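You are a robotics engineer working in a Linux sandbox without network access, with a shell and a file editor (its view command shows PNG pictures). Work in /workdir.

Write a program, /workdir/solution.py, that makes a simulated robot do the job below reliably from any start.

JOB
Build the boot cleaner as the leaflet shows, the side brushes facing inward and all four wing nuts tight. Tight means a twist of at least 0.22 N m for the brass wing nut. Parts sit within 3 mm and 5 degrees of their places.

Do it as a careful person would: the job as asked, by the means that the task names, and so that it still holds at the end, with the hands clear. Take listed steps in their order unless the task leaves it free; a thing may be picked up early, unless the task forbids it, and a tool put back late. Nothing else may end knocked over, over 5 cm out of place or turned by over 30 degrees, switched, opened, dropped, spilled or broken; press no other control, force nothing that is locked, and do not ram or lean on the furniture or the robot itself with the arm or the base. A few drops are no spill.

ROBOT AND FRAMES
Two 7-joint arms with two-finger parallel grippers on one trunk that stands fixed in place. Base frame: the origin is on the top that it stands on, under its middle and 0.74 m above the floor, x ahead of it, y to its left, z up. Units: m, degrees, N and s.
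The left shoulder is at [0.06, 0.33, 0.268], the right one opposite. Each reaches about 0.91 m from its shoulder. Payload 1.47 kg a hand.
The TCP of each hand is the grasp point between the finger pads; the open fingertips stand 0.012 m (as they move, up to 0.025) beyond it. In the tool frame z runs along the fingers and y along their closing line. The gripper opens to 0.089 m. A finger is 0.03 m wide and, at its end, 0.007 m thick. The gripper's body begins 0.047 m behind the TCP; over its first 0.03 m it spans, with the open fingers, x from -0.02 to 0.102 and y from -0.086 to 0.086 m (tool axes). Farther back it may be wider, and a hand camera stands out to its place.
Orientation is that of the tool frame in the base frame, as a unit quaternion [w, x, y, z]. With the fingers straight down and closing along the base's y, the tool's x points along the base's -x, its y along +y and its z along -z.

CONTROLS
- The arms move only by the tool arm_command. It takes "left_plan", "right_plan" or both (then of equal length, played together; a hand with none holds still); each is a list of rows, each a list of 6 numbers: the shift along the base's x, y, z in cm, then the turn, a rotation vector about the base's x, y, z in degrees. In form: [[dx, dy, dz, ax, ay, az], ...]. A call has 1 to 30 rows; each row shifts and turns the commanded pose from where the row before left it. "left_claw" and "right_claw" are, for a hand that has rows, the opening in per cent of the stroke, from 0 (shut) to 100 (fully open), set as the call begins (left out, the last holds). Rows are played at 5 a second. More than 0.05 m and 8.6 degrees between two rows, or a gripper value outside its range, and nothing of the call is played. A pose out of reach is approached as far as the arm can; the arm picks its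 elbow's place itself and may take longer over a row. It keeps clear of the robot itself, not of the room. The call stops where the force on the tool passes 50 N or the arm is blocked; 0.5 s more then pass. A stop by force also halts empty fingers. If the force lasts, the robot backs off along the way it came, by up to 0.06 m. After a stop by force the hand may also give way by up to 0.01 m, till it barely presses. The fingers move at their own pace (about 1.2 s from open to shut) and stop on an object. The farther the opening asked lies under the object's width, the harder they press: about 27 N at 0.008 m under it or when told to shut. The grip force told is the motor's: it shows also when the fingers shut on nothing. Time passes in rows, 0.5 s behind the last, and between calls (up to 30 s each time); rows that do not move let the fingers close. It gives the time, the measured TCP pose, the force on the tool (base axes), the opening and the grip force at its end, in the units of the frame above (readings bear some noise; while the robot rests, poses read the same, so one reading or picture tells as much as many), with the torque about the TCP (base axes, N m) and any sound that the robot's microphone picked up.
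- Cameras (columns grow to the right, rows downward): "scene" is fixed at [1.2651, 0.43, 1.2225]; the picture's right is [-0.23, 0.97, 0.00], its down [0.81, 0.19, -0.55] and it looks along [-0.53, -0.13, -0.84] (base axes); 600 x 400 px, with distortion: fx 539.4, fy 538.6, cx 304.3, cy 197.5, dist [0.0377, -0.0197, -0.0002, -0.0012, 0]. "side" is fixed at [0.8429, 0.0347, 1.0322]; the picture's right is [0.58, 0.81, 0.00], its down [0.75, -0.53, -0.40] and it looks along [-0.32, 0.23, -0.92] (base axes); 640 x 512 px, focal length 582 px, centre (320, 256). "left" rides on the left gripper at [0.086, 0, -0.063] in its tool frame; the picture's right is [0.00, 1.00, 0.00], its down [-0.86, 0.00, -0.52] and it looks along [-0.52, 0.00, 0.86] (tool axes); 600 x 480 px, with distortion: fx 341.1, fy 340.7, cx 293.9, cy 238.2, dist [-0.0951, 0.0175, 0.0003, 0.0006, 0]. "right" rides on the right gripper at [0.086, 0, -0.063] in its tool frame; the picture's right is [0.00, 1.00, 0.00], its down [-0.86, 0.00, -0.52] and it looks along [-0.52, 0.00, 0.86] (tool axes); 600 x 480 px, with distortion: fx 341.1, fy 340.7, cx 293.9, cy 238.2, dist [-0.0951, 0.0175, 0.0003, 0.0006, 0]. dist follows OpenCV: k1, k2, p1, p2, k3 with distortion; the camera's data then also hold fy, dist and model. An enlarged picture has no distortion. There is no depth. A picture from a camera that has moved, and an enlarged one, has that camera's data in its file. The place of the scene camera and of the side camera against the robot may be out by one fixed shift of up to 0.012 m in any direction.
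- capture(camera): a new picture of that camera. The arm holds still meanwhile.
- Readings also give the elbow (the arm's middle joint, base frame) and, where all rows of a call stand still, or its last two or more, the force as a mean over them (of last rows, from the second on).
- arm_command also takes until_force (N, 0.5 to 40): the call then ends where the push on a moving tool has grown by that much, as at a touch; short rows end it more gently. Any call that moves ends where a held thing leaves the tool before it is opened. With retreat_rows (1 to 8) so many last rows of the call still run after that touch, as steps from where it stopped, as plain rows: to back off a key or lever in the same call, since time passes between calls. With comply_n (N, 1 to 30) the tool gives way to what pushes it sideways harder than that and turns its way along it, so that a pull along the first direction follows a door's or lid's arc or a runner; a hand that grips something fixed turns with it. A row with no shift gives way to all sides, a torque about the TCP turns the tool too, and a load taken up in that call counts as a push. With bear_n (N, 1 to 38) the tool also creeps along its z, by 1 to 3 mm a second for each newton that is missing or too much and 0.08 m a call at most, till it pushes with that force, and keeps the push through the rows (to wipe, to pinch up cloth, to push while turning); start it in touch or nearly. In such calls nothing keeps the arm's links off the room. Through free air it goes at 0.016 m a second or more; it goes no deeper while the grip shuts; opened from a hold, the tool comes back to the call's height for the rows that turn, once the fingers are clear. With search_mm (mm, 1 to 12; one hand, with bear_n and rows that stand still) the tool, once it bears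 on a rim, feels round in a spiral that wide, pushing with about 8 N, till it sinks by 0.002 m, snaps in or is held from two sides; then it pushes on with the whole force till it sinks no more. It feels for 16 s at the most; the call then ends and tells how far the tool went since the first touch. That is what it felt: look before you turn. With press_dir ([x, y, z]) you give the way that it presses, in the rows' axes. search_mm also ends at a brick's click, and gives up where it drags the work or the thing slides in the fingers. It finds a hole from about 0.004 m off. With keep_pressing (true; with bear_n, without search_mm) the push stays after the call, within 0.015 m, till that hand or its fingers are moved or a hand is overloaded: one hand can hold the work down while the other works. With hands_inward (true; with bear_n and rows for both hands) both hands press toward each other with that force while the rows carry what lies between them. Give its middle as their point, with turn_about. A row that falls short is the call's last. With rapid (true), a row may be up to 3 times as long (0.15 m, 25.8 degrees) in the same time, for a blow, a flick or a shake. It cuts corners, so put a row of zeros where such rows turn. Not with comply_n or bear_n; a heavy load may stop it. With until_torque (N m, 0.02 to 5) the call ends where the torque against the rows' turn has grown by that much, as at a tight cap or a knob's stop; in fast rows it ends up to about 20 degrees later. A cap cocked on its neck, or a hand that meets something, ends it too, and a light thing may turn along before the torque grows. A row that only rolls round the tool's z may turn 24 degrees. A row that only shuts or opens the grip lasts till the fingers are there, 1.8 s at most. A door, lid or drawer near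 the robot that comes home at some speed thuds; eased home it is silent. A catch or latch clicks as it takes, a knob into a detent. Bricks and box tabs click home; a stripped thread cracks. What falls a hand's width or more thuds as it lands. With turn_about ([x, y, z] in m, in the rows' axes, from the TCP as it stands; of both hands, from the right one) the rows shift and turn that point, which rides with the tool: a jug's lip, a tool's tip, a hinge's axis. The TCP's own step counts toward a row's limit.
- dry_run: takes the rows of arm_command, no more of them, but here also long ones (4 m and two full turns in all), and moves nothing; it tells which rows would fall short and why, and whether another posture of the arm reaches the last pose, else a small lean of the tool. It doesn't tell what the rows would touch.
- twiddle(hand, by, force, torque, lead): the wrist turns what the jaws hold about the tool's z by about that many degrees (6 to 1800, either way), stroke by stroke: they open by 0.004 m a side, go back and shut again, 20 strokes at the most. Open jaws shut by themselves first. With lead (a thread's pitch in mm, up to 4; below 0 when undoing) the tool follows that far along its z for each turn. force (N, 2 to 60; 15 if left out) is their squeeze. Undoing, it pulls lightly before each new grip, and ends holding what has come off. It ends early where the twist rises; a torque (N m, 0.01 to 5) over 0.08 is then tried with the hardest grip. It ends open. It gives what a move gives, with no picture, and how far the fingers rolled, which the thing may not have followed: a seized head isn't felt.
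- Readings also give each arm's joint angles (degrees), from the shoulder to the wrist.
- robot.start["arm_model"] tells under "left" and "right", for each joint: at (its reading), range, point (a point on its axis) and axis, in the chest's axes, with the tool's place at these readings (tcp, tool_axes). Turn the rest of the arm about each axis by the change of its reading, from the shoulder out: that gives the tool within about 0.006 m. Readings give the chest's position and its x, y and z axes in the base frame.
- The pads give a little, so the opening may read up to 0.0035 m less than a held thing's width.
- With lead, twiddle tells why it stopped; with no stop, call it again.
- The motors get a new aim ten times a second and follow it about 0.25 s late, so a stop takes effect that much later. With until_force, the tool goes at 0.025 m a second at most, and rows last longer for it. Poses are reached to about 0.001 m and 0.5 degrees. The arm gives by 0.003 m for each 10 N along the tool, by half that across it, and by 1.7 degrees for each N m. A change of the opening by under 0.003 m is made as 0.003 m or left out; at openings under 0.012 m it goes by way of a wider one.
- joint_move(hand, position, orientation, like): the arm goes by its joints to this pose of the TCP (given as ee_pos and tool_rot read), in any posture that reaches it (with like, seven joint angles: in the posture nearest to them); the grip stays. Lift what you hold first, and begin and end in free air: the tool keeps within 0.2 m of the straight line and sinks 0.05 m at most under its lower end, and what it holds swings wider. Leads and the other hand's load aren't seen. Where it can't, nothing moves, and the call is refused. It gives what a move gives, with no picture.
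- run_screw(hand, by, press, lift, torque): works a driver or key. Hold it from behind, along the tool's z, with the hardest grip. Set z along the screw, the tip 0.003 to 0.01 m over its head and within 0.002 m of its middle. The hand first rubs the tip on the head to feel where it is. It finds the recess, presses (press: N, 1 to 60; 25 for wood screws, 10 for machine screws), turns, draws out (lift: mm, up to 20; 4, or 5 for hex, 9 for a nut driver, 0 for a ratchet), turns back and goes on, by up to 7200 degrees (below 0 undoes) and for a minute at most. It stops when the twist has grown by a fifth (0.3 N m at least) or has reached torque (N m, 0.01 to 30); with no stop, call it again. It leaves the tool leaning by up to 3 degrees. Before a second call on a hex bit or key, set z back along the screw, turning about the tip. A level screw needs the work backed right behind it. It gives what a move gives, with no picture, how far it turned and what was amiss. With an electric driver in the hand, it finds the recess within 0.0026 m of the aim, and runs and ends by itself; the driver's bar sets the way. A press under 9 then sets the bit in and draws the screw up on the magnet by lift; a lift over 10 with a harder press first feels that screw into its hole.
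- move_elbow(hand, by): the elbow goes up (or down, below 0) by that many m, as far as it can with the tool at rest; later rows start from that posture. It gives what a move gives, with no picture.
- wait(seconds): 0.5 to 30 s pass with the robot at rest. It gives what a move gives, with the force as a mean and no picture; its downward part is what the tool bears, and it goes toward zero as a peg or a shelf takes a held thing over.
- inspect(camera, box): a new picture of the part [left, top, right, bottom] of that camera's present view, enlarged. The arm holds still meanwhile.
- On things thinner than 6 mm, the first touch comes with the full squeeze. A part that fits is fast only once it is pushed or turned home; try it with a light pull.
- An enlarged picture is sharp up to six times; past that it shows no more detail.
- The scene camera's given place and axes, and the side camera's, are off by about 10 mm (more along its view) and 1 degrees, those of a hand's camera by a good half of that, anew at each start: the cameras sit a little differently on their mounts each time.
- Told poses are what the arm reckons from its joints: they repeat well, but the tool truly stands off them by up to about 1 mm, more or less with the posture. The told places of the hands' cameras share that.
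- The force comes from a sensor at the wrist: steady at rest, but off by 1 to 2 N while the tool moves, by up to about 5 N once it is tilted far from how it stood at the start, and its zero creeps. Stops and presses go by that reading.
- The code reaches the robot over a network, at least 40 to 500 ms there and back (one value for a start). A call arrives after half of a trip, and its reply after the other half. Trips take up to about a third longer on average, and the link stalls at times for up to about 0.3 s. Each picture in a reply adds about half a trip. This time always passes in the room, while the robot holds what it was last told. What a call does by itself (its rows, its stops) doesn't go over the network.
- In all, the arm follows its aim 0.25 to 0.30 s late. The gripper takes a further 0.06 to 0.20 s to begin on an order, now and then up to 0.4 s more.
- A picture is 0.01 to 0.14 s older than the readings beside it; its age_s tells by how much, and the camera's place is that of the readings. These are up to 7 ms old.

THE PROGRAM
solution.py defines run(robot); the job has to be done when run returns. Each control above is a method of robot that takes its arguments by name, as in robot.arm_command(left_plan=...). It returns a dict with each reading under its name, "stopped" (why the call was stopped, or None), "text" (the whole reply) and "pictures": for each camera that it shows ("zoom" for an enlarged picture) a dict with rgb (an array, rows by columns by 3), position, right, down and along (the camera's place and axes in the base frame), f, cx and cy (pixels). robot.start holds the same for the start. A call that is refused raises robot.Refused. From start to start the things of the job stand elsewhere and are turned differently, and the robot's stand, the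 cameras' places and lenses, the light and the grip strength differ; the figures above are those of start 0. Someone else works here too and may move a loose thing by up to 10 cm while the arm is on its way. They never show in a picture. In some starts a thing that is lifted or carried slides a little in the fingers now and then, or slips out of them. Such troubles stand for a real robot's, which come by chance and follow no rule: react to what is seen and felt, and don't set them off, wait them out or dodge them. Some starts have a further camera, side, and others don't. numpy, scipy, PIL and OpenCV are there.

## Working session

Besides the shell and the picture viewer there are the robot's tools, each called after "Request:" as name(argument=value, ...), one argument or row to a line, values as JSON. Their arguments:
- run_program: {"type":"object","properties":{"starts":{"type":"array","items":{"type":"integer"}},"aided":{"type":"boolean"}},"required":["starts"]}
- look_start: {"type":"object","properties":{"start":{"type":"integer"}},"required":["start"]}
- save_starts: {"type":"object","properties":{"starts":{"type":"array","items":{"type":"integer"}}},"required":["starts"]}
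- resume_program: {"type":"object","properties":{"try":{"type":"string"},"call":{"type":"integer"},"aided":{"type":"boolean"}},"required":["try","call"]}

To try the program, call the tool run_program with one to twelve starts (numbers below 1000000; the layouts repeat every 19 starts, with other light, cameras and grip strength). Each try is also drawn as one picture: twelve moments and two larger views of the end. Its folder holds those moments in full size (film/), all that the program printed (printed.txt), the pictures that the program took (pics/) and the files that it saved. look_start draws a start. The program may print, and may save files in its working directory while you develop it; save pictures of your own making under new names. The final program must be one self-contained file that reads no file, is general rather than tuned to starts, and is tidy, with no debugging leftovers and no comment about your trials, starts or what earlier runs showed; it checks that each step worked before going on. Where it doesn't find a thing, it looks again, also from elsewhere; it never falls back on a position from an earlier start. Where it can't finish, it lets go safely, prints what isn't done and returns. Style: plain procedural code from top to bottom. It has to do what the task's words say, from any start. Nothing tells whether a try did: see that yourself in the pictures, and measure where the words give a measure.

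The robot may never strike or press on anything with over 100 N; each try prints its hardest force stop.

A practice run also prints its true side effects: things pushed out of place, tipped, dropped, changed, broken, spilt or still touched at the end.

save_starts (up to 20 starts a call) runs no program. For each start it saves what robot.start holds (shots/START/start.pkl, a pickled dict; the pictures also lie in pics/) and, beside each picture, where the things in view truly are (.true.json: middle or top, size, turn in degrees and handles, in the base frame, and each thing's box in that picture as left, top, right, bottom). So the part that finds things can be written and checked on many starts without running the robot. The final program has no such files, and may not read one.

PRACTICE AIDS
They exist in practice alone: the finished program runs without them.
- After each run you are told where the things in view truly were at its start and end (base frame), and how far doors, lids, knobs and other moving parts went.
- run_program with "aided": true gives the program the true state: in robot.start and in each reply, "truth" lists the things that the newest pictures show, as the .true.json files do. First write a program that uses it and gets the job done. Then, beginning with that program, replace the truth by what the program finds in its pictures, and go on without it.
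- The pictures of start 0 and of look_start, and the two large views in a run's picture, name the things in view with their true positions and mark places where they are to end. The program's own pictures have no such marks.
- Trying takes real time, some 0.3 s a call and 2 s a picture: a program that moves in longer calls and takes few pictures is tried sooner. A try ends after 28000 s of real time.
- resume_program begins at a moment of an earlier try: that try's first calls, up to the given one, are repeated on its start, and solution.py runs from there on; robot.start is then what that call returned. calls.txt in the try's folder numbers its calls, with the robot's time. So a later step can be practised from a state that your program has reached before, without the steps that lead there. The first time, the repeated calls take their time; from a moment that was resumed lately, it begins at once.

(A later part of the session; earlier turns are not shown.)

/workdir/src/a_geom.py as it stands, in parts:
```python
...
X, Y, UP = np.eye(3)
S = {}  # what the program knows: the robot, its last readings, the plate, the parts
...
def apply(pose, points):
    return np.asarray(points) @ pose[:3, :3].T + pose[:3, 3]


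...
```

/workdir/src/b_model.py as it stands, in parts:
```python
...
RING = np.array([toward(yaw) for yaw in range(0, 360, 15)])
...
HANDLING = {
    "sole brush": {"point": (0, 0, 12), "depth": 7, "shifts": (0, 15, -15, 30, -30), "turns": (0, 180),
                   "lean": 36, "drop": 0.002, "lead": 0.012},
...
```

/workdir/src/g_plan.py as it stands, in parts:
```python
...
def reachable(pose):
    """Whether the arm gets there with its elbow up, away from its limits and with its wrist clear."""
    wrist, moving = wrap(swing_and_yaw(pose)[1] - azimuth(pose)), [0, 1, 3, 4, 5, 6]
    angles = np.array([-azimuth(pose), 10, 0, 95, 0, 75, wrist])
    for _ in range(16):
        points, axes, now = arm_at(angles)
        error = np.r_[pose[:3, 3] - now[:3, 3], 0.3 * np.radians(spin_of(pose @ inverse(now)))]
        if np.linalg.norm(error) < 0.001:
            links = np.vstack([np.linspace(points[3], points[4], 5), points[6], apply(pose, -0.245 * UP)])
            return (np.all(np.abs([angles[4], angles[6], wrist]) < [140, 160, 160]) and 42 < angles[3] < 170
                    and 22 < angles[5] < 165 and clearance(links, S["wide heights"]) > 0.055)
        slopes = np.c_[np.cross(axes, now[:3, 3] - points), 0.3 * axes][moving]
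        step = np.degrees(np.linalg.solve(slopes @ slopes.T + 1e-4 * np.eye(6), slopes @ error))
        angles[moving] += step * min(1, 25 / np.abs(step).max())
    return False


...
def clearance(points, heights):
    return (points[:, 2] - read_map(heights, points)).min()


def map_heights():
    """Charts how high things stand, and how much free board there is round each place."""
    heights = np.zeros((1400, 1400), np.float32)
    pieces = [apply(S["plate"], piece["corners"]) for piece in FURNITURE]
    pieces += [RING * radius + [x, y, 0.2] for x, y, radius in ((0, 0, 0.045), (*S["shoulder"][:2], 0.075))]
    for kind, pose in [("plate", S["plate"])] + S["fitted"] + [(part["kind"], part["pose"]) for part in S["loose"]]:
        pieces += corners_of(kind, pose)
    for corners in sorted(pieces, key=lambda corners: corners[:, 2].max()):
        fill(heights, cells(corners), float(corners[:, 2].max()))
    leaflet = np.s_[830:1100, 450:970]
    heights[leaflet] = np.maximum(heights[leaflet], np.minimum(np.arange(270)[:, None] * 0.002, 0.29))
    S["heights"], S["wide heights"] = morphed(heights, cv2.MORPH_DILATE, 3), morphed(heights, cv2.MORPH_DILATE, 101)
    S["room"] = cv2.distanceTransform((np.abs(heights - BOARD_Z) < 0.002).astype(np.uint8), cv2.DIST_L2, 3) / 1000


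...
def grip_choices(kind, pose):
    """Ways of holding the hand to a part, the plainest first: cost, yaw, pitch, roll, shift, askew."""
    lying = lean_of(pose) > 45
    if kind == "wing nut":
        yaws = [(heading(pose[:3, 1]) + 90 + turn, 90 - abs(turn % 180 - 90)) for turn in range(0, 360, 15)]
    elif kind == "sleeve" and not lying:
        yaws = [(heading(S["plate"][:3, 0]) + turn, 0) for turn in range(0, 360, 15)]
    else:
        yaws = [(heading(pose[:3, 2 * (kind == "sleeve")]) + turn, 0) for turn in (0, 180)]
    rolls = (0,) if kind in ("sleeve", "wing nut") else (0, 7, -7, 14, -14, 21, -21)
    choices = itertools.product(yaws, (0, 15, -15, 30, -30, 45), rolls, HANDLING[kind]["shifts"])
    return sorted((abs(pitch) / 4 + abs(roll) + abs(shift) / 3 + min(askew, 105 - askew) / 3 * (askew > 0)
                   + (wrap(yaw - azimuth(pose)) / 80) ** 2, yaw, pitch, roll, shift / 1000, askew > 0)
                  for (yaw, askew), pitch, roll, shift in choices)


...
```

View /workdir/tmp/a.png

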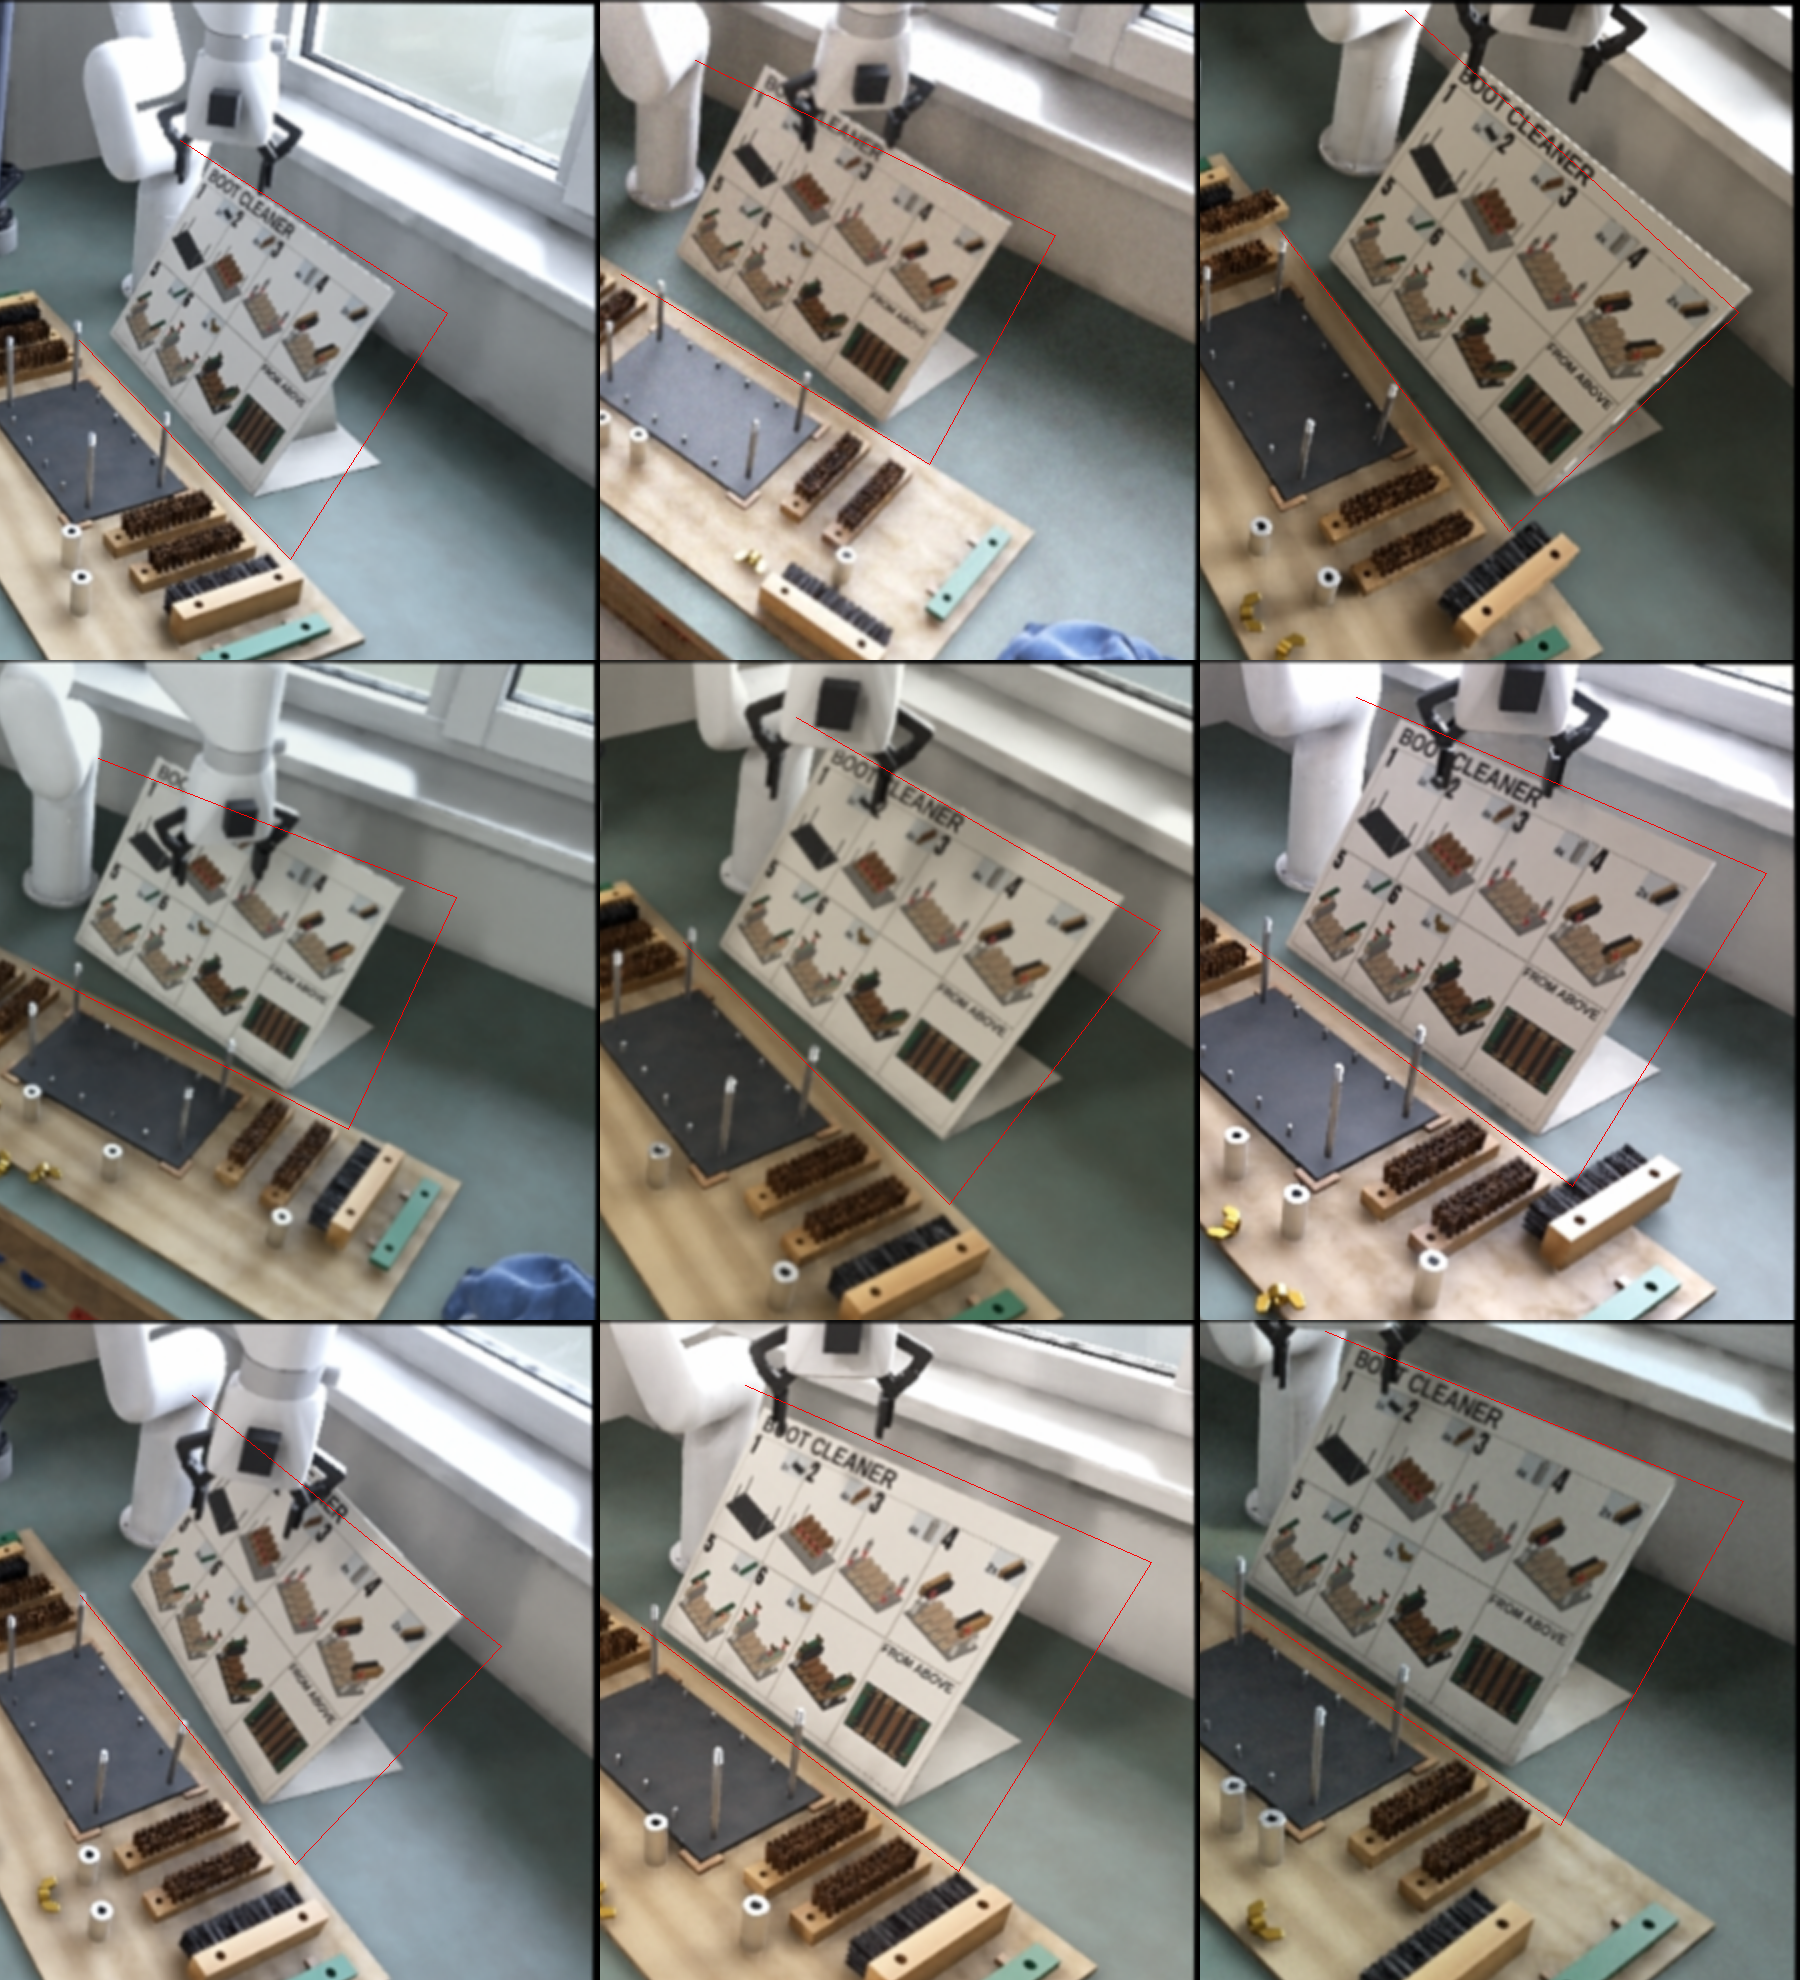

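```bash
cd /workdir && python3 - <<'E'
s=open('/workdir/src/g_plan.py').read()
s=s.replace('''            links = np.vstack([np.linspace(points[3], points[4], 5), points[6], apply(pose, -0.245 * UP)])
''','''            links = np.vstack([np.linspace(points[3], points[4], 9), points[6], apply(pose, -0.245 * UP)])
            skin = (links[:, None] + 0.05 * BALL).reshape(-1, 3)
''').replace('clearance(links, S["wide heights"]) > 0.055','clearance(skin, S["wide heights"]) > 0').replace("cv2.MORPH_DILATE, 101)","cv2.MORPH_DILATE, 17)")
s=s.replace("(0, 7, -7, 14, -14, 21, -21)","(0, 8, -8, 14, -14, 17, -17, 23, -23)").replace("22 < angles[5]","18 < angles[5]")
open('/workdir/src/g_plan.py','w').write(s)
s=open('/workdir/src/b_model.py').read()
s=s.replace('''CUBE =''','''BALL = np.vstack([RING * np.cos(angle) - UP * np.sin(angle) for angle in np.radians(range(0, 90, 20))])
CUBE =''').replace('"depth": 7, "shifts": (0, 15, -15, 30, -30)','"depth": 7, "shifts": (0, 15, -15, 30, -30, 45, -45)')
open('/workdir/src/b_model.py','w').write(s)
E
(OMP_NUM_THREADS=1 timeout 550 python3 tmp/t12.py 0 1 2 3 4 5 6 7 8 9 > tmp/o1 &  OMP_NUM_THREADS=1 timeout 550 python3 tmp/t12.py 10 11 12 13 14 15 16 17 18 > tmp/o2; wait); cat tmp/o1 tmp/o2
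```

```text
0 | D D D D | D/18 D/18 D/18 D/18 | Dp-15 D | D Dp15 | R>68 R>68 D D R>68 D R>68 D 17
1 | D D D D | D/18 D/18 Dp15 D/18 | Dp15 D | Fp29r-14 D D | R>68 Fp15 Fp-15 R>68 R>68 D D R>68 D D 24
2 | D D D D | D/18 D/18 D/18 Dp15 | D Dp30 | Fp29r-14 D D | R>68 D R>68 D Rp-30>38 D R>68 D 20
3 | D D D Rp-15>15 D | D/18 D/18 Dp15 D/18 | D D | Fp29r-14 D D | R>68 D R>68 D Fp15 R>68 D Fp30 F R>68 D 20
4 | D Dp-15/1 D D | D/18 D/18 D/18 D/18 | Dp-15 D | D Dp15 | R>68 D Fp-15 R>68 D R>68 D R>68 D 15
5 | D D D D | D/18 D/18 D/18 Dp15 | Dp15 D | Fp29r-14 D D | R>68 D F R>68 D D R>68 D 15
6 | D D D D | D/18 D/18 D/18 Dp-15 | D D | D D | R>68 R>68 D R>68 D D R>68 D 22
7 | D D D D | D/18 D/18 Dp15 D/18 | Dp15 D | Fp29r-14 D D | R>68 D R>68 D R>68 D D 13
8 | D D D D | D/18 D/18 D/18 Dp15 | D D | Fp29r-14 D D | R>68 R>68 D Fp15 R>68 D D R>68 D 16
9 | D D D D | D/18 D/18 Dp15 D/18 | D Dp15 | Fp29r-14 D D | R>68 R>68 D R>68 D R>68 D D 16
10 | D D D D | D/18 D/18 D/18 D/18 | Dp15 D | Fp29r-14 D D | R>68 R>68 D R>68 D D Rp-30>38 D 14
11 | Dp-15 D D D | D/18 D/18 D/18 D/18 | Dp-15 D | D Dp15 | R>68 D R>68 D F R>68 D F R>68 D 17
12 | D D D D | D/18 D/18 D/18 D/18 | D Dp45 | Fp29r-14 D D | R>68 F R>68 D Rp-15>53 D D R>68 D 18
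13 | D D D D | D/18 D/18 Dp15 D/18 | Dp15 D | Fp29r-14 D D | R>68 R>68 D D D R>68 D 15
14 | D D D D | D/18 D/18 D/18 D/18 | Dp-15 D | D Dp15 | R>68 D R>68 D Fp30 R>68 D R>68 D 22
15 | D D D D | D/18 D/18 D/18 D/18 | D D | Fp29r-14 D D | R>68 Fp-15 D R>68 D R>0 D F R>68 D 18
16 | D D D D | D/18 D/18 D/18 D/18 | Dp-15 Dp15 | D Dp15 | R>68 R>68 D F R>68 D D R>68 D 27
17 | D D D D | D/18 D/18 D/18 D/18 | Dp-15 D | Dp-15 Fp15r-14 D | R>68 R>68 D Fp15 R>68 D D R>68 D 16
18 | D D D D | D/18 D/18 D/18 D/18 | Dp-15 D | D Dp15 | R>68 D R>68 D Fp-15 R>68 D Fp15 R>68 D 21
```

```bash
cd /workdir && ls -la . src dev tmp && wc -l src/* && cat src/a_geom.py src/b_model.py
```

```text
.:
total 48
drwxr-xr-x  9 agent agent  4096 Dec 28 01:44 .
drwxr-xr-x 22 root  root   4096 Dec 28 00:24 ..
drwxr-xr-x  2 agent agent  4096 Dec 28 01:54 dev
drwxr-xr-x  2 agent agent  4096 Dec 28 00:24 pics
drwxr-xr-x 28 agent agent  4096 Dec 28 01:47 runs
drwxr-xr-x 21 agent agent  4096 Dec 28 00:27 shots
-rw-r--r--  1 agent agent 10105 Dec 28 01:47 solution.py
drwxr-xr-x  2 agent agent  4096 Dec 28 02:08 src
drwxr-xr-x  3 agent agent  4096 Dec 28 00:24 start0
drwxr-xr-x  3 agent agent  4096 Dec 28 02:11 tmp

dev:
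total 44
drwxr-xr-x 2 agent agent 4096 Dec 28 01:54 .
drwxr-xr-x 9 agent agent 4096 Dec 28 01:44 ..
-rw-r--r-- 1 agent agent 4944 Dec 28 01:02 base.py
-rw-r--r-- 1 agent agent 2302 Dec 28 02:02 data.py
-rw-r--r-- 1 agent agent 1406 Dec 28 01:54 lay.py
-rw-r--r-- 1 agent agent 1640 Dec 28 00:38 m1.py
-rw-r--r-- 1 agent agent 1771 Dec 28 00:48 m2.py
-rw-r--r-- 1 agent agent 2451 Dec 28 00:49 m3.py
-rw-r--r-- 1 agent agent 1751 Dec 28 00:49 m4.py
-rw-r--r-- 1 agent agent 4040 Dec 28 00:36 tools.py

src:
total 60
drwxr-xr-x 2 agent agent  4096 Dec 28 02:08 .
drwxr-xr-x 9 agent agent  4096 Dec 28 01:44 ..
-rw-r--r-- 1 agent agent  2054 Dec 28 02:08 a_geom.py
-rw-r--r-- 1 agent agent  6915 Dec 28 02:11 b_model.py
-rw-r--r-- 1 agent agent  3065 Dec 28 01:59 c_cam.py
-rw-r--r-- 1 agent agent  2732 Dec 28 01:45 d_move.py
-rw-r--r-- 1 agent agent  5821 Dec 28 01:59 e_see.py
-rw-r--r-- 1 agent agent  9187 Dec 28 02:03 f_find.py
-rw-r--r-- 1 agent agent 11311 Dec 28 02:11 g_plan.py

tmp:
total 23588
drwxr-xr-x 3 agent agent    4096 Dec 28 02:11 .
drwxr-xr-x 9 agent agent    4096 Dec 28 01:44 ..
-rw-r--r-- 1 agent agent 4426008 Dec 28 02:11 a.png
-rw-r--r-- 1 agent agent 2323907 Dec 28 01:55 b.png
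-rw-r--r-- 1 agent agent    3678 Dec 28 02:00 cal.pkl
-rw-r--r-- 1 agent agent     402 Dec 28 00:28 cat.py
-rw-r--r-- 1 agent agent 1618796 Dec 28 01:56 col.pkl
-rw-r--r-- 1 agent agent    2265 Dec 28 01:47 collect.py
-rw-r--r-- 1 agent agent     470 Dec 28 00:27 lay.py
-rw-r--r-- 1 agent agent 2325718 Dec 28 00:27 m_scene_0.png
-rw-r--r-- 1 agent agent 2350642 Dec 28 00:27 m_scene_12.png
-rw-r--r-- 1 agent agent  419374 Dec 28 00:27 m_scene_18.png
-rw-r--r-- 1 agent agent 2305869 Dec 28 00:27 m_scene_6.png
-rw-r--r-- 1 agent agent 2549576 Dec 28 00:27 m_side_0.png
-rw-r--r-- 1 agent agent 2557240 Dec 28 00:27 m_side_12.png
-rw-r--r-- 1 agent agent  474916 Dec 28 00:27 m_side_18.png
-rw-r--r-- 1 agent agent 2665531 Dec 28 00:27 m_side_6.png
-rw-r--r-- 1 agent agent     655 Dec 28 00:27 mont.py
-rw-r--r-- 1 agent agent     928 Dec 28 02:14 o1
-rw-r--r-- 1 agent agent     856 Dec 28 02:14 o2
drwxr-xr-x 2 agent agent    4096 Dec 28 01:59 src_bak1
-rw-r--r-- 1 agent agent     316 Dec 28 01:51 t0.py
-rw-r--r-- 1 agent agent     638 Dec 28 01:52 t1.py
-rw-r--r-- 1 agent agent    2490 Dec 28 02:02 t10.py
-rw-r--r-- 1 agent agent    1043 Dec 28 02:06 t11.py
-rw-r--r-- 1 agent agent    2186 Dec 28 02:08 t12.py
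-rw-r--r-- 1 agent agent    1297 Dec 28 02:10 t13.py
-rw-r--r-- 1 agent agent     832 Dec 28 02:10 t14.py
-rw-r--r-- 1 agent agent     738 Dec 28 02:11 t15.py
-rw-r--r-- 1 agent agent    2530 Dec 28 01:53 t2.py
-rw-r--r-- 1 agent agent    2668 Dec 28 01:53 t3.py
-rw-r--r-- 1 agent agent     880 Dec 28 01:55 t4.py
-rw-r--r-- 1 agent agent    3263 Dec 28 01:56 t5.py
-rw-r--r-- 1 agent agent    1397 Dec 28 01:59 t6.py
-rw-r--r-- 1 agent agent     536 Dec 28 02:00 t7.py
-rw-r--r-- 1 agent agent    2049 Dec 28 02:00 t8.py
-rw-r--r-- 1 agent agent    1148 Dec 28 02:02 t9.py
-rw-r--r-- 1 agent agent    1121 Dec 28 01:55 t_cal.py
-rw-r--r-- 1 agent agent     755 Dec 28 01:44 t_plate.py
-rw-r--r-- 1 agent agent     332 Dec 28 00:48 x1.pkl
   82 src/a_geom.py
  121 src/b_model.py
   57 src/c_cam.py
   79 src/d_move.py
  105 src/e_see.py
  189 src/f_find.py
  217 src/g_plan.py
  850 total
"""Builds the boot cleaner with the left arm, guided by its hand camera."""
import functools
import itertools

import cv2
import numpy as np
from scipy.optimize import minimize
from scipy.spatial import ConvexHull
from scipy.spatial.transform import Rotation

X, Y, UP = np.eye(3)
S = {}  # what the program knows: the robot, its last readings, the plate, the parts


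# ---------------------------------------------------------------- poses (4 x 4 matrices)

def spin(vector):
    """Rotation matrix of a rotation vector in degrees."""
    return cv2.Rodrigues(np.radians(np.array(vector, float)))[0]


def spin_of(matrix):
    return np.degrees(Rotation.from_matrix(matrix[:3, :3]).as_rotvec())


def frame(place=(0, 0, 0), turn=np.eye(3)):
    pose = np.eye(4)
    pose[:3, :3], pose[:3, 3] = turn, place
    return pose


def flat(place, yaw=0.0):
    return frame(place, spin(UP * yaw))


def inverse(pose):
    return frame(-pose[:3, 3] @ pose[:3, :3], pose[:3, :3].T)


def apply(pose, points):
    return np.asarray(points) @ pose[:3, :3].T + pose[:3, 3]


def raised(pose, height):
    return frame(UP * height) @ pose


def at_height(pose, z):
    return raised(pose, z - pose[2, 3])


def nudged(pose, change):
    """The pose shifted (mm) and turned (degrees) along its own axes."""
    return pose @ frame(np.array(change[:3]) / 1000, spin(change[3:]))


def wrap(angle):
    return (angle + 180) % 360 - 180


def heading(vector):
    return np.degrees(np.arctan2(vector[1], vector[0]))


def toward(yaw):
    return spin(UP * yaw)[:, 0]


def lean_of(pose):
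    return np.degrees(np.arccos(np.clip(pose[2, 2], -1, 1)))


def fingers_down(yaw, tilt=0.0):
    """Tool orientation with the camera's side toward yaw; tilt lifts that side."""
    return spin(UP * yaw) @ np.diag([1.0, -1.0, -1.0]) @ spin(Y * tilt)


def swing_and_yaw(pose):
    axis = np.cross(-UP, pose[:3, 2])
    size = np.linalg.norm(axis)
    swing = axis / max(size, 1e-9) * np.degrees(np.arctan2(size, -pose[2, 2]))
    return swing, heading(spin(-swing) @ pose[:3, 0])


# ---------------------------------------------------------------- shapes (mm in, m out)

RING = np.array([toward(yaw) for yaw in range(0, 360, 15)])
BALL = np.vstack([RING * np.cos(angle) - UP * np.sin(angle) for angle in np.radians(range(0, 90, 20))])
CUBE = np.array(list(itertools.product((-1, 1), repeat=3)))


def solid(corners, colour):
    """A convex piece with points along its edges: place, direction, two face normals, crease."""
    corners = np.array(corners, float) / 1000
    hull, edges = ConvexHull(corners), []
    for i, k in itertools.product(range(len(hull.simplices)), range(3)):
        j = hull.neighbors[i, k]
        one, other = hull.equations[[i, j], :3]
        if j > i and one @ other < 0.9999:
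            a, b = corners[np.delete(hull.simplices[i], k)]
            length = np.linalg.norm(b - a)
            count = int(length / 0.003) + 1
            edges += [[*(a + (b - a) * (n + 0.5) / count), *((b - a) / length), *one, *other, one @ other < 0.7]
                      for n in range(count)]
    low, high = corners.min(0), corners.max(0)
    return {"corners": corners, "colour": colour, "edges": np.array(edges),
            "planes": np.unique(hull.equations.round(6), axis=0), "box": np.r_[high + low, high - low] / 2}


def block(xs, ys, zs, colour=None):
    return solid(list(itertools.product(xs, ys, zs)), colour)


def peg(x, y, profile, colour):
    return solid(np.vstack([RING * radius + [x, y, z] for radius, z in profile]), colour)


def shape(solids, mark=None, holes=(), bore=5, rests=()):
    """A kind of part: its pieces, the colour it is known by, its holes and its other ways of lying."""
    edges = [piece["edges"] for piece in solids if piece["colour"] not in ("brown", "black")]
    height, discs = 1000 * solids[0]["corners"][:, 2].max(), []
    for z, side in ((0, -1), (height, 1)):
        rims = [(0, 11, "white")] * (mark == "white") + [(x, bore, "dark") for x in holes]
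        discs += [(side, colour, (RING * radius + [x, 0, z]) / 1000) for x, radius, colour in rims]
        edges += [np.c_[(RING * bore + [x, 0, z]) / 1000, np.cross(UP, RING), np.tile([0, 0, side] * 2 + [1], (24, 1))]
                  for x in holes]
    return {"solids": solids, "mark": mark, "discs": discs, "edges": np.vstack(edges),
            "corners": np.vstack([piece["corners"] for piece in solids]), "rests": [(0, 0, 0), *rests]}


STROKE = 0.0888
BOARD_Z, PLATE_Z, STUD_Z = 0.009, 0.017, 0.129
PLATE_HALF = np.array([0.1358, 0.08])
BOARD = (-0.421, 0.421, -0.1955, 0.127)
STUDS = [(u, v) for u in (-118, 118) for v in (-50, 50)]
WING = [(8, 2.7), (17.8, 6.4), (20.2, 18), (19.4, 20.4), (16, 21.3), (13, 21), (8, 11.2)]

# Each part's frame lies at the middle of its underside, z up; its usual grip closes along y.
KINDS = {
    "sole brush": shape([block((-75, 75), (-15, 15), (0, 18), "wood"), block((-55, 55), (-13, 13), (18, 42), "brown")],
                        "brown", (-64, 64), 4, [(90, 0, 0), (180, 0, 0)]),
    "sleeve": shape([peg(0, 0, [(11, 0), (11, 50)], "steel")], "white", (0,), 5, [(0, 90, 0)]),
    "side brush": shape([block((-75, 75), (-12, 12), (0, 40), "wood"), block((-68, 68), (12, 40), (5, 35), "black")],
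                        "black", (-50, 50), 5, [(90, 0, 0), (-90, 0, 0)]),
    "top rail": shape([block((-75, 75), (-12, 12), (0, 9), "green")], "green", (-50, 50)),
    "wing nut": shape([peg(0, 0, [(8.3, 0), (8.3, 11.2)], "brass")]
                      + [solid([[x, side * y, z] for x in (-2, 2) for y, z in WING], "brass") for side in (-1, 1)],
                      "brass", rests=[(0, 90, 0)]),
    "plate": shape([block((-135.8, 135.8), (-80, 80), (-8, 0), "plate")]
                   + [peg(u, v, [(3.9, 0), (3.9, 111.2), (3, 112.2)], "steel") for u, v in STUDS]),
}

# Of the plate's edges only the studs and the stretches of its top rim between the jig's corners show well.
U, V, Z = np.abs(KINDS["plate"]["edges"][:, :3].T)
KINDS["plate"]["edges"] = KINDS["plate"]["edges"][(Z > 0.009) | ((Z < 1e-5) & ((U < 0.1) | (V < 0.042)))]

# What stands fixed round the plate, in its frame: the board, the jig, the pins, the rails' risers and a rag.
FURNITURE = ([block(1000 * np.array(BOARD[:2]), 1000 * np.array(BOARD[2:]), (-17, -8)),
              block((-145, 145), (-89, 89), (-8, 0)), block((450, 620), (-160, 130), (-17, 30))]
             + [block((u - 3, u + 3), (v - 3, v + 3), (0, 12)) for u in (-75, -25, 25, 75) for v in (-64, 64)]
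             + [block((367 * side, 404 * side), (v - 5, v + 5), (-8, -1)) for side in (-1, 1) for v in (-30, 60)])

# point: where the pads take a part (mm); depth: how far below that the fingertips go; shifts: how far beside it
# they may go; turns: its symmetries; lean: from how far it falls upright; drop: how far it may slide home by itself;
# lead: how far it goes down its pins or studs.
HANDLING = {
    "sole brush": {"point": (0, 0, 12), "depth": 7, "shifts": (0, 15, -15, 30, -30, 45, -45), "turns": (0, 180),
                   "lean": 36, "drop": 0.002, "lead": 0.012},
    "sleeve": {"point": (0, 0, 25), "depth": 13, "shifts": (0, 6, -6), "turns": range(0, 360, 15),
               "lean": 12, "drop": 0.028, "lead": 0.112},
    "side brush": {"point": (0, 14, 20), "depth": 12, "shifts": (0, 15, -15, 30, -30), "turns": (0,),
                   "lean": 20, "drop": 0.002, "lead": 0.062},
    "top rail": {"point": (0, 0, 6), "depth": 5.5, "shifts": (0, 12, -12, 24, -24), "turns": (0, 180),
                 "lean": 30, "drop": 0.003, "lead": 0.022},
    "wing nut": {"point": (0, 0, 18), "depth": 9, "shifts": (0, 4, -4, 7, -7, 10, -10), "turns": (0,),
                 "lean": 22, "drop": 0, "lead": 0.013},
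}

# The leaflet's steps: each part's seats on the plate as u, v, height (mm) and yaw.
STEPS = {
    "sole brush": [(u, 0, 0, 90) for u in (-25, 25, -75, 75)],
    "sleeve": [(u, v, 0, 0) for u, v in STUDS],
    "side brush": [(-118, 0, 50, -90), (118, 0, 50, 90)],
    "top rail": [(-118, 0, 90, 90), (118, 0, 90, 90)],
    "wing nut": [(u, v, 99, 0) for u, v in STUDS],
}


def tip_length(width):
    """How far the fingertips stand beyond the TCP at an opening."""
    return np.sqrt(0.055 ** 2 - (0.035465 - (STROKE - width) / 2) ** 2) - 0.030039


def hand_boxes(width):
    """Boxes (middle, half size) round the fingers, the gripper's body and its camera."""
    y, tip = 500 * width, 1000 * tip_length(width)
    spans = [((-15, 15), sorted((side * y, side * (y + thick))), (tip - back, tip - front))
             for side in (-1, 1) for thick, back, front in ((7, 16, 0), (13, 37, 16), (26, 52, 37), (42, 100, 52))]
    spans += [((-22, 22), (-50, 50), (-90, -58)), ((-40, 40), (-52, 52), (-200, -85)),
              ((-55, -20), (-22, 22), (-135, -82)), ((30, 95), (-12, 12), (-130, -75)),
              ((62, 110), (-24, 24), (-88, -40))]
    spans = np.array(spans) / 1000
    return np.c_[spans.mean(2), np.diff(spans)[..., 0] / 2]
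```

```bash
cd /workdir && cat src/c_cam.py src/d_move.py src/e_see.py
```

```text
# ---------------------------------------------------------------- cameras

def prepared(picture):
    """A picture without distortion, with the camera's pose and smoothed logarithmic tones."""
    lens = np.array([[picture["f"], 0, picture["cx"]], [0, picture.get("fy", picture["f"]), picture["cy"]], [0, 0, 1]])
    rgb = cv2.undistort(picture["rgb"].astype(np.float32), lens, np.array(picture.get("dist", np.zeros(5)), float))
    tones = np.log(cv2.GaussianBlur(rgb, (0, 0), 0.7) + 15)
    left, _, right = np.linalg.svd(np.column_stack([picture[k] for k in ("right", "down", "along")]))
    told = frame(picture["position"], left @ right)
    return {"lens": lens, "told": told, "pose": nudged(told, S["mount"]), "tool": tool(), "opening": opening(),
            "tones": tones, "warmth": tones @ np.float32([2, 1, -2])}


def project(picture, points, camera=None):
    local = apply(inverse(picture["pose"] if camera is None else camera), points)
    flattened = np.clip(local[..., :2] / np.maximum(local[..., 2:], 0.005), -20, 20)
    return flattened @ picture["lens"][:2, :2] + picture["lens"][:2, 2]


def on_plane(picture, pixels, z):
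    """Where the rays through pixels meet a level plane."""
    rays = np.insert(np.array(pixels, float), 2, 1, axis=-1) @ (picture["pose"][:3, :3] @ np.linalg.inv(picture["lens"])).T
    eye = picture["pose"][:3, 3]
    return eye + rays * ((z - eye[2]) / np.minimum(rays[..., 2:], -0.05))


def in_view(picture, pixels, margin=4):
    return np.all((pixels > margin) & (pixels < np.array(picture["warmth"].shape[::-1]) - margin), axis=-1)


def sample(image, pixels):
    pixels = np.asarray(pixels, np.float32)
    grid = pixels.reshape(1, -1, 2) if pixels.ndim == 2 else pixels
    values = cv2.remap(image, grid, None, cv2.INTER_LINEAR, borderMode=cv2.BORDER_REPLICATE)
    return values[0] if pixels.ndim == 2 else values


def spot_plate(picture):
    """Rough pose of the base plate: a dark, bluish rectangle of the right size on bright wood."""
    warmth = picture["warmth"]
    best, found = 0.3, None
    for level in np.arange(warmth.min(), warmth.max(), 0.06):
        mask = cv2.morphologyEx((warmth < level).astype(np.uint8), cv2.MORPH_OPEN, np.ones((5, 5)))
        for contour in cv2.findContours(mask, cv2.RETR_LIST, cv2.CHAIN_APPROX_SIMPLE)[0]:
            if cv2.contourArea(contour) < 1200:
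                continue
            rim = on_plane(picture, contour[:, 0], PLATE_Z)[:, :2].astype(np.float32)
            middle, size, yaw = cv2.minAreaRect(rim)
            misfit = np.abs(np.sort(size)[::-1] / (2 * PLATE_HALF[:2]) - 1).sum()
            misfit += 1 - cv2.contourArea(rim) / max(size[0] * size[1], 1e-6)
            pose = flat([*middle, PLATE_Z], yaw + 90 * (size[1] > size[0]))
            around = apply(pose, [[u, v, 0] for u in (-0.06, 0, 0.06) for v in (-0.1, 0.1)])
            if misfit < best and np.median(sample(warmth, project(picture, around))) > level + 0.2:
                best, found = misfit, pose if pose[0, 0] > 0 else pose @ flat((0, 0, 0), 180)
    return found


# ---------------------------------------------------------------- moving the arm

def call(control, **arguments):
    reply = getattr(S["robot"], control)(**arguments)
    if "left_ee_pos" in reply:
        S["reply"] = reply
    return reply


def tool(hand="left"):
    w, x, y, z = S["reply"][hand + "_tool_rot"]
    return frame(S["reply"][hand + "_ee_pos"], Rotation.from_quat([x, y, z, w]).as_matrix())


def opening():
    return S["reply"]["left_opening"]


def claw(width):
    return float(np.clip(100 * width / STROKE, 0, 100))


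def azimuth(pose):
    return heading(pose[:3, 3] - S["shoulder"])


def between(start, goal, fractions, wrist=0.0):
    """Poses on the way; the yaw goes the way round that the last joint allows."""
    swing0, yaw0 = swing_and_yaw(start)
    swing1, yaw1 = swing_and_yaw(goal)
    yaw0 = azimuth(start) + wrist + wrap(yaw0 - azimuth(start) - wrist)
    yaw1 = yaw0 + wrap(yaw1 - yaw0)
    if abs(yaw1 - yaw0) > 15:
        yaw1 = azimuth(goal) + wrap(yaw1 - azimuth(goal))
    return [frame(start[:3, 3] + t * (goal[:3, 3] - start[:3, 3]),
                  spin(swing0 + t * (swing1 - swing0)) @ fingers_down(yaw0 + t * (yaw1 - yaw0)))
            for t in fractions]


def rows_through(poses):
    return [np.r_[100 * (b[:3, 3] - a[:3, 3]), spin_of(b @ inverse(a))].tolist()
            for a, b in zip(poses, poses[1:])]


def glide(goal, width=None, gently=False, **options):
    """Moves the tool straight to a pose; tells whether nothing stopped it."""
    start, wrist = tool(), S["reply"]["left_joint angles"][6]
    probe = np.array(rows_through(between(start, goal, np.linspace(0, 1, 13), wrist)))
    count = max(np.linalg.norm(probe[:, :3], axis=1).max() / 4.5, np.linalg.norm(probe[:, 3:], axis=1).max() / 8.2) * 12
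    steps = np.ones(int(count) + 1)
    if gently:
        steps = np.r_[0.15, 0.3, 0.5, 0.75, steps, 0.5]
    rows = rows_through(between(start, goal, np.r_[0, np.cumsum(steps)] / steps.sum(), wrist))
    if width is not None:
        options["left_claw"] = claw(width)
    for first in range(0, len(rows), 30):
        if call("arm_command", left_plan=rows[first:first + 30], **options)["stopped"]:
            return False
    return True


def grip(width):
    call("arm_command", left_plan=[[0.0] * 6], left_claw=claw(width))


def raise_elbow():
    if abs(S["reply"]["left_joint angles"][2]) > 15:
        try:
            call("move_elbow", hand="left", by=0.2)
        except S["robot"].Refused:
            pass


def park_right_arm():
    shift = (np.array([0.35, -0.28, 0.36]) - tool("right")[:3, 3]) * 100
    count = int(np.linalg.norm(shift) / 4.5) + 1
    call("arm_command", right_plan=[[*(shift / count).tolist(), 0.0, 0.0, 0.0]] * count)


# ---------------------------------------------------------------- fitting shapes to edges in pictures

def unhidden(points, eye, blockers):
    """Which points the eye sees past convex blockers, each given as (pose, planes)."""
    seen = np.ones(len(points), bool)
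    for pose, planes in blockers:
        back = inverse(pose)
        at_eye = planes[:, :3] @ apply(back, eye) + planes[:, 3] + 0.0003
        at_point = apply(back, points) @ planes[:, :3].T + planes[:, 3] + 0.0003
        crossing = at_eye / np.where(at_eye == at_point, 1e-12, at_eye - at_point)
        enters = np.where(at_point < at_eye, crossing, 0).max(1)
        leaves = np.where(at_point >= at_eye, crossing, 1).min(1)
        seen &= np.maximum(enters, 0) >= np.minimum(leaves, 1)
    return seen


def box_planes(box):
    return np.c_[np.vstack([np.eye(3), -np.eye(3)]), np.r_[-box[:3] - box[3:], box[:3] - box[3:]]]


def visible_edges(picture, kind, pose, others=()):
    """The hard edges of a part that the picture shows, in the part's frame."""
    edges, eye = KINDS[kind]["edges"], picture["pose"][:3, 3]
    sight = apply(inverse(pose), eye) - edges[:, :3]
    one, other = (sight * edges[:, 6:9]).sum(1) > 0, (sight * edges[:, 9:12]).sum(1) > 0
    edges = edges[np.where(edges[:, 12] > 0, one | other, one ^ other)]
    edges = edges[in_view(picture, project(picture, apply(pose, edges[:, :3])))]
    blockers = [(p, s["planes"]) for k, p in [(kind, pose), *others] for s in KINDS[k]["solids"]]
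    blockers += [(picture["tool"], box_planes(box)) for box in hand_boxes(picture["opening"])[:8]]
    return edges[unhidden(apply(pose, edges[:, :3]), eye, blockers)]


def edge_pixels(picture, edges, pose):
    """Pixels of edge points, their normals in the picture, and the pixels per mm there."""
    points = apply(pose, edges[:, :3])
    pixels = project(picture, points)
    along = project(picture, apply(pose, edges[:, :3] + 1e-4 * edges[:, 3:6])) - pixels
    normals = along[:, ::-1] * [1, -1] / (np.linalg.norm(along, axis=1)[:, None] + 1e-9)
    return pixels, normals, picture["lens"][0, 0] / 1000 / np.linalg.norm(points - picture["pose"][:3, 3], axis=1)


def strongest_steps(image, pixels, normals, reach, rising=False):
    """Along each normal, the offset of the strongest step in the image, and its strength."""
    offsets = np.arange(-reach - 1.5, reach + 1.6, 0.5)
    line = pixels[:, None] + normals[:, None] * offsets[:, None]
    across = (normals[:, ::-1] * [1, -1])[:, None]
    profile = sum(sample(image, line + k * across) for k in (-1.5, 0, 1.5)) / 3
    steps = profile[:, 4:] - profile[:, :-4]
    steps = steps if rising else np.linalg.norm(steps, axis=2)
    offsets = offsets[2:-2]
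    peak = (steps * np.exp(-0.5 * (offsets / reach) ** 2))[:, 1:-1].argmax(1) + 1
    before, top, after = (steps[np.arange(len(pixels)), peak + k] for k in (-1, 0, 1))
    shift = 0.25 * (before - after) / np.minimum(before - 2 * top + after, -1e-6)
    return offsets[peak] + np.clip(shift, -0.5, 0.5), top * (top >= np.maximum(before, after))


def fit_edges(pictures, kind, pose, axes, give, reaches, others=(), mount_give=np.zeros(6)):
    """Moves a part till its edges lie on those in the pictures.

    give tells how freely it may shift (mm) and turn (degrees) along the given axes, mount_give how
    freely the camera's mount may. Returns the pose and the share of its edges that were found.
    """
    pivot = frame(apply(pose, KINDS[kind]["solids"][0]["box"][:3]), axes[:3, :3])
    give, first_mount = np.r_[give, mount_give], S["mount"]
    free, change, share = np.flatnonzero(give), np.zeros(12), 0.0

    def placed(values):
        return nudged(pivot, values[:6]) @ inverse(pivot) @ pose

    def misfit(values):
        return np.concatenate([
            ((project(p, apply(placed(values), points), nudged(p["told"], first_mount + values[6:])) - found)
             * normals).sum(1) / scale for p, points, found, normals, scale, _ in matches])

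    for reach in reaches:
        matches, now = [], placed(change)
        for picture in pictures:
            picture["pose"] = nudged(picture["told"], first_mount + change[6:])
            edges = visible_edges(picture, kind, now, others)
            outline = kind == "plate" and reach > 3
            if outline:
                edges = edges[edges[:, 2] < 0.001]
            if len(edges) < 8:
                continue
            pixels, normals, scale = edge_pixels(picture, edges, now)
            normals *= np.sign(((pixels - project(picture, now[:3, 3])) * normals).sum(1) + 1e-9)[:, None]
            offsets, strength = strongest_steps(picture["warmth" if outline else "tones"], pixels, normals,
                                                max(1.5, reach * np.median(scale)), outline)
            matches.append((picture, edges[:, :3], pixels + normals * offsets[:, None], normals, scale, strength))
        if not matches:
            return pose, 0.0
        clear = np.clip(np.concatenate([match[5] for match in matches]) / 0.08 - 0.3, 0, 1)
        for _ in range(3):
            errors = misfit(change)
            slopes = np.column_stack([(misfit(change + 0.02 * np.eye(12)[k]) - errors) / 0.02 for k in free])
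            weights = clear / (1 + (errors / max(0.2, reach / 3)) ** 2) * 150 * len(matches) / len(errors)
            change[free] -= np.linalg.solve(slopes.T * weights @ slopes + np.diag(give[free] ** -2.0),
                                            slopes.T * weights @ errors + change[free] / give[free] ** 2)
        share = np.mean(clear * (np.abs(misfit(change)) < np.maximum(0.5, 0.7 / np.concatenate([m[4] for m in matches]))))
    S["mount"] = first_mount + change[6:]
    for picture in pictures:
        picture["pose"] = nudged(picture["told"], S["mount"])
    return placed(change), share
```

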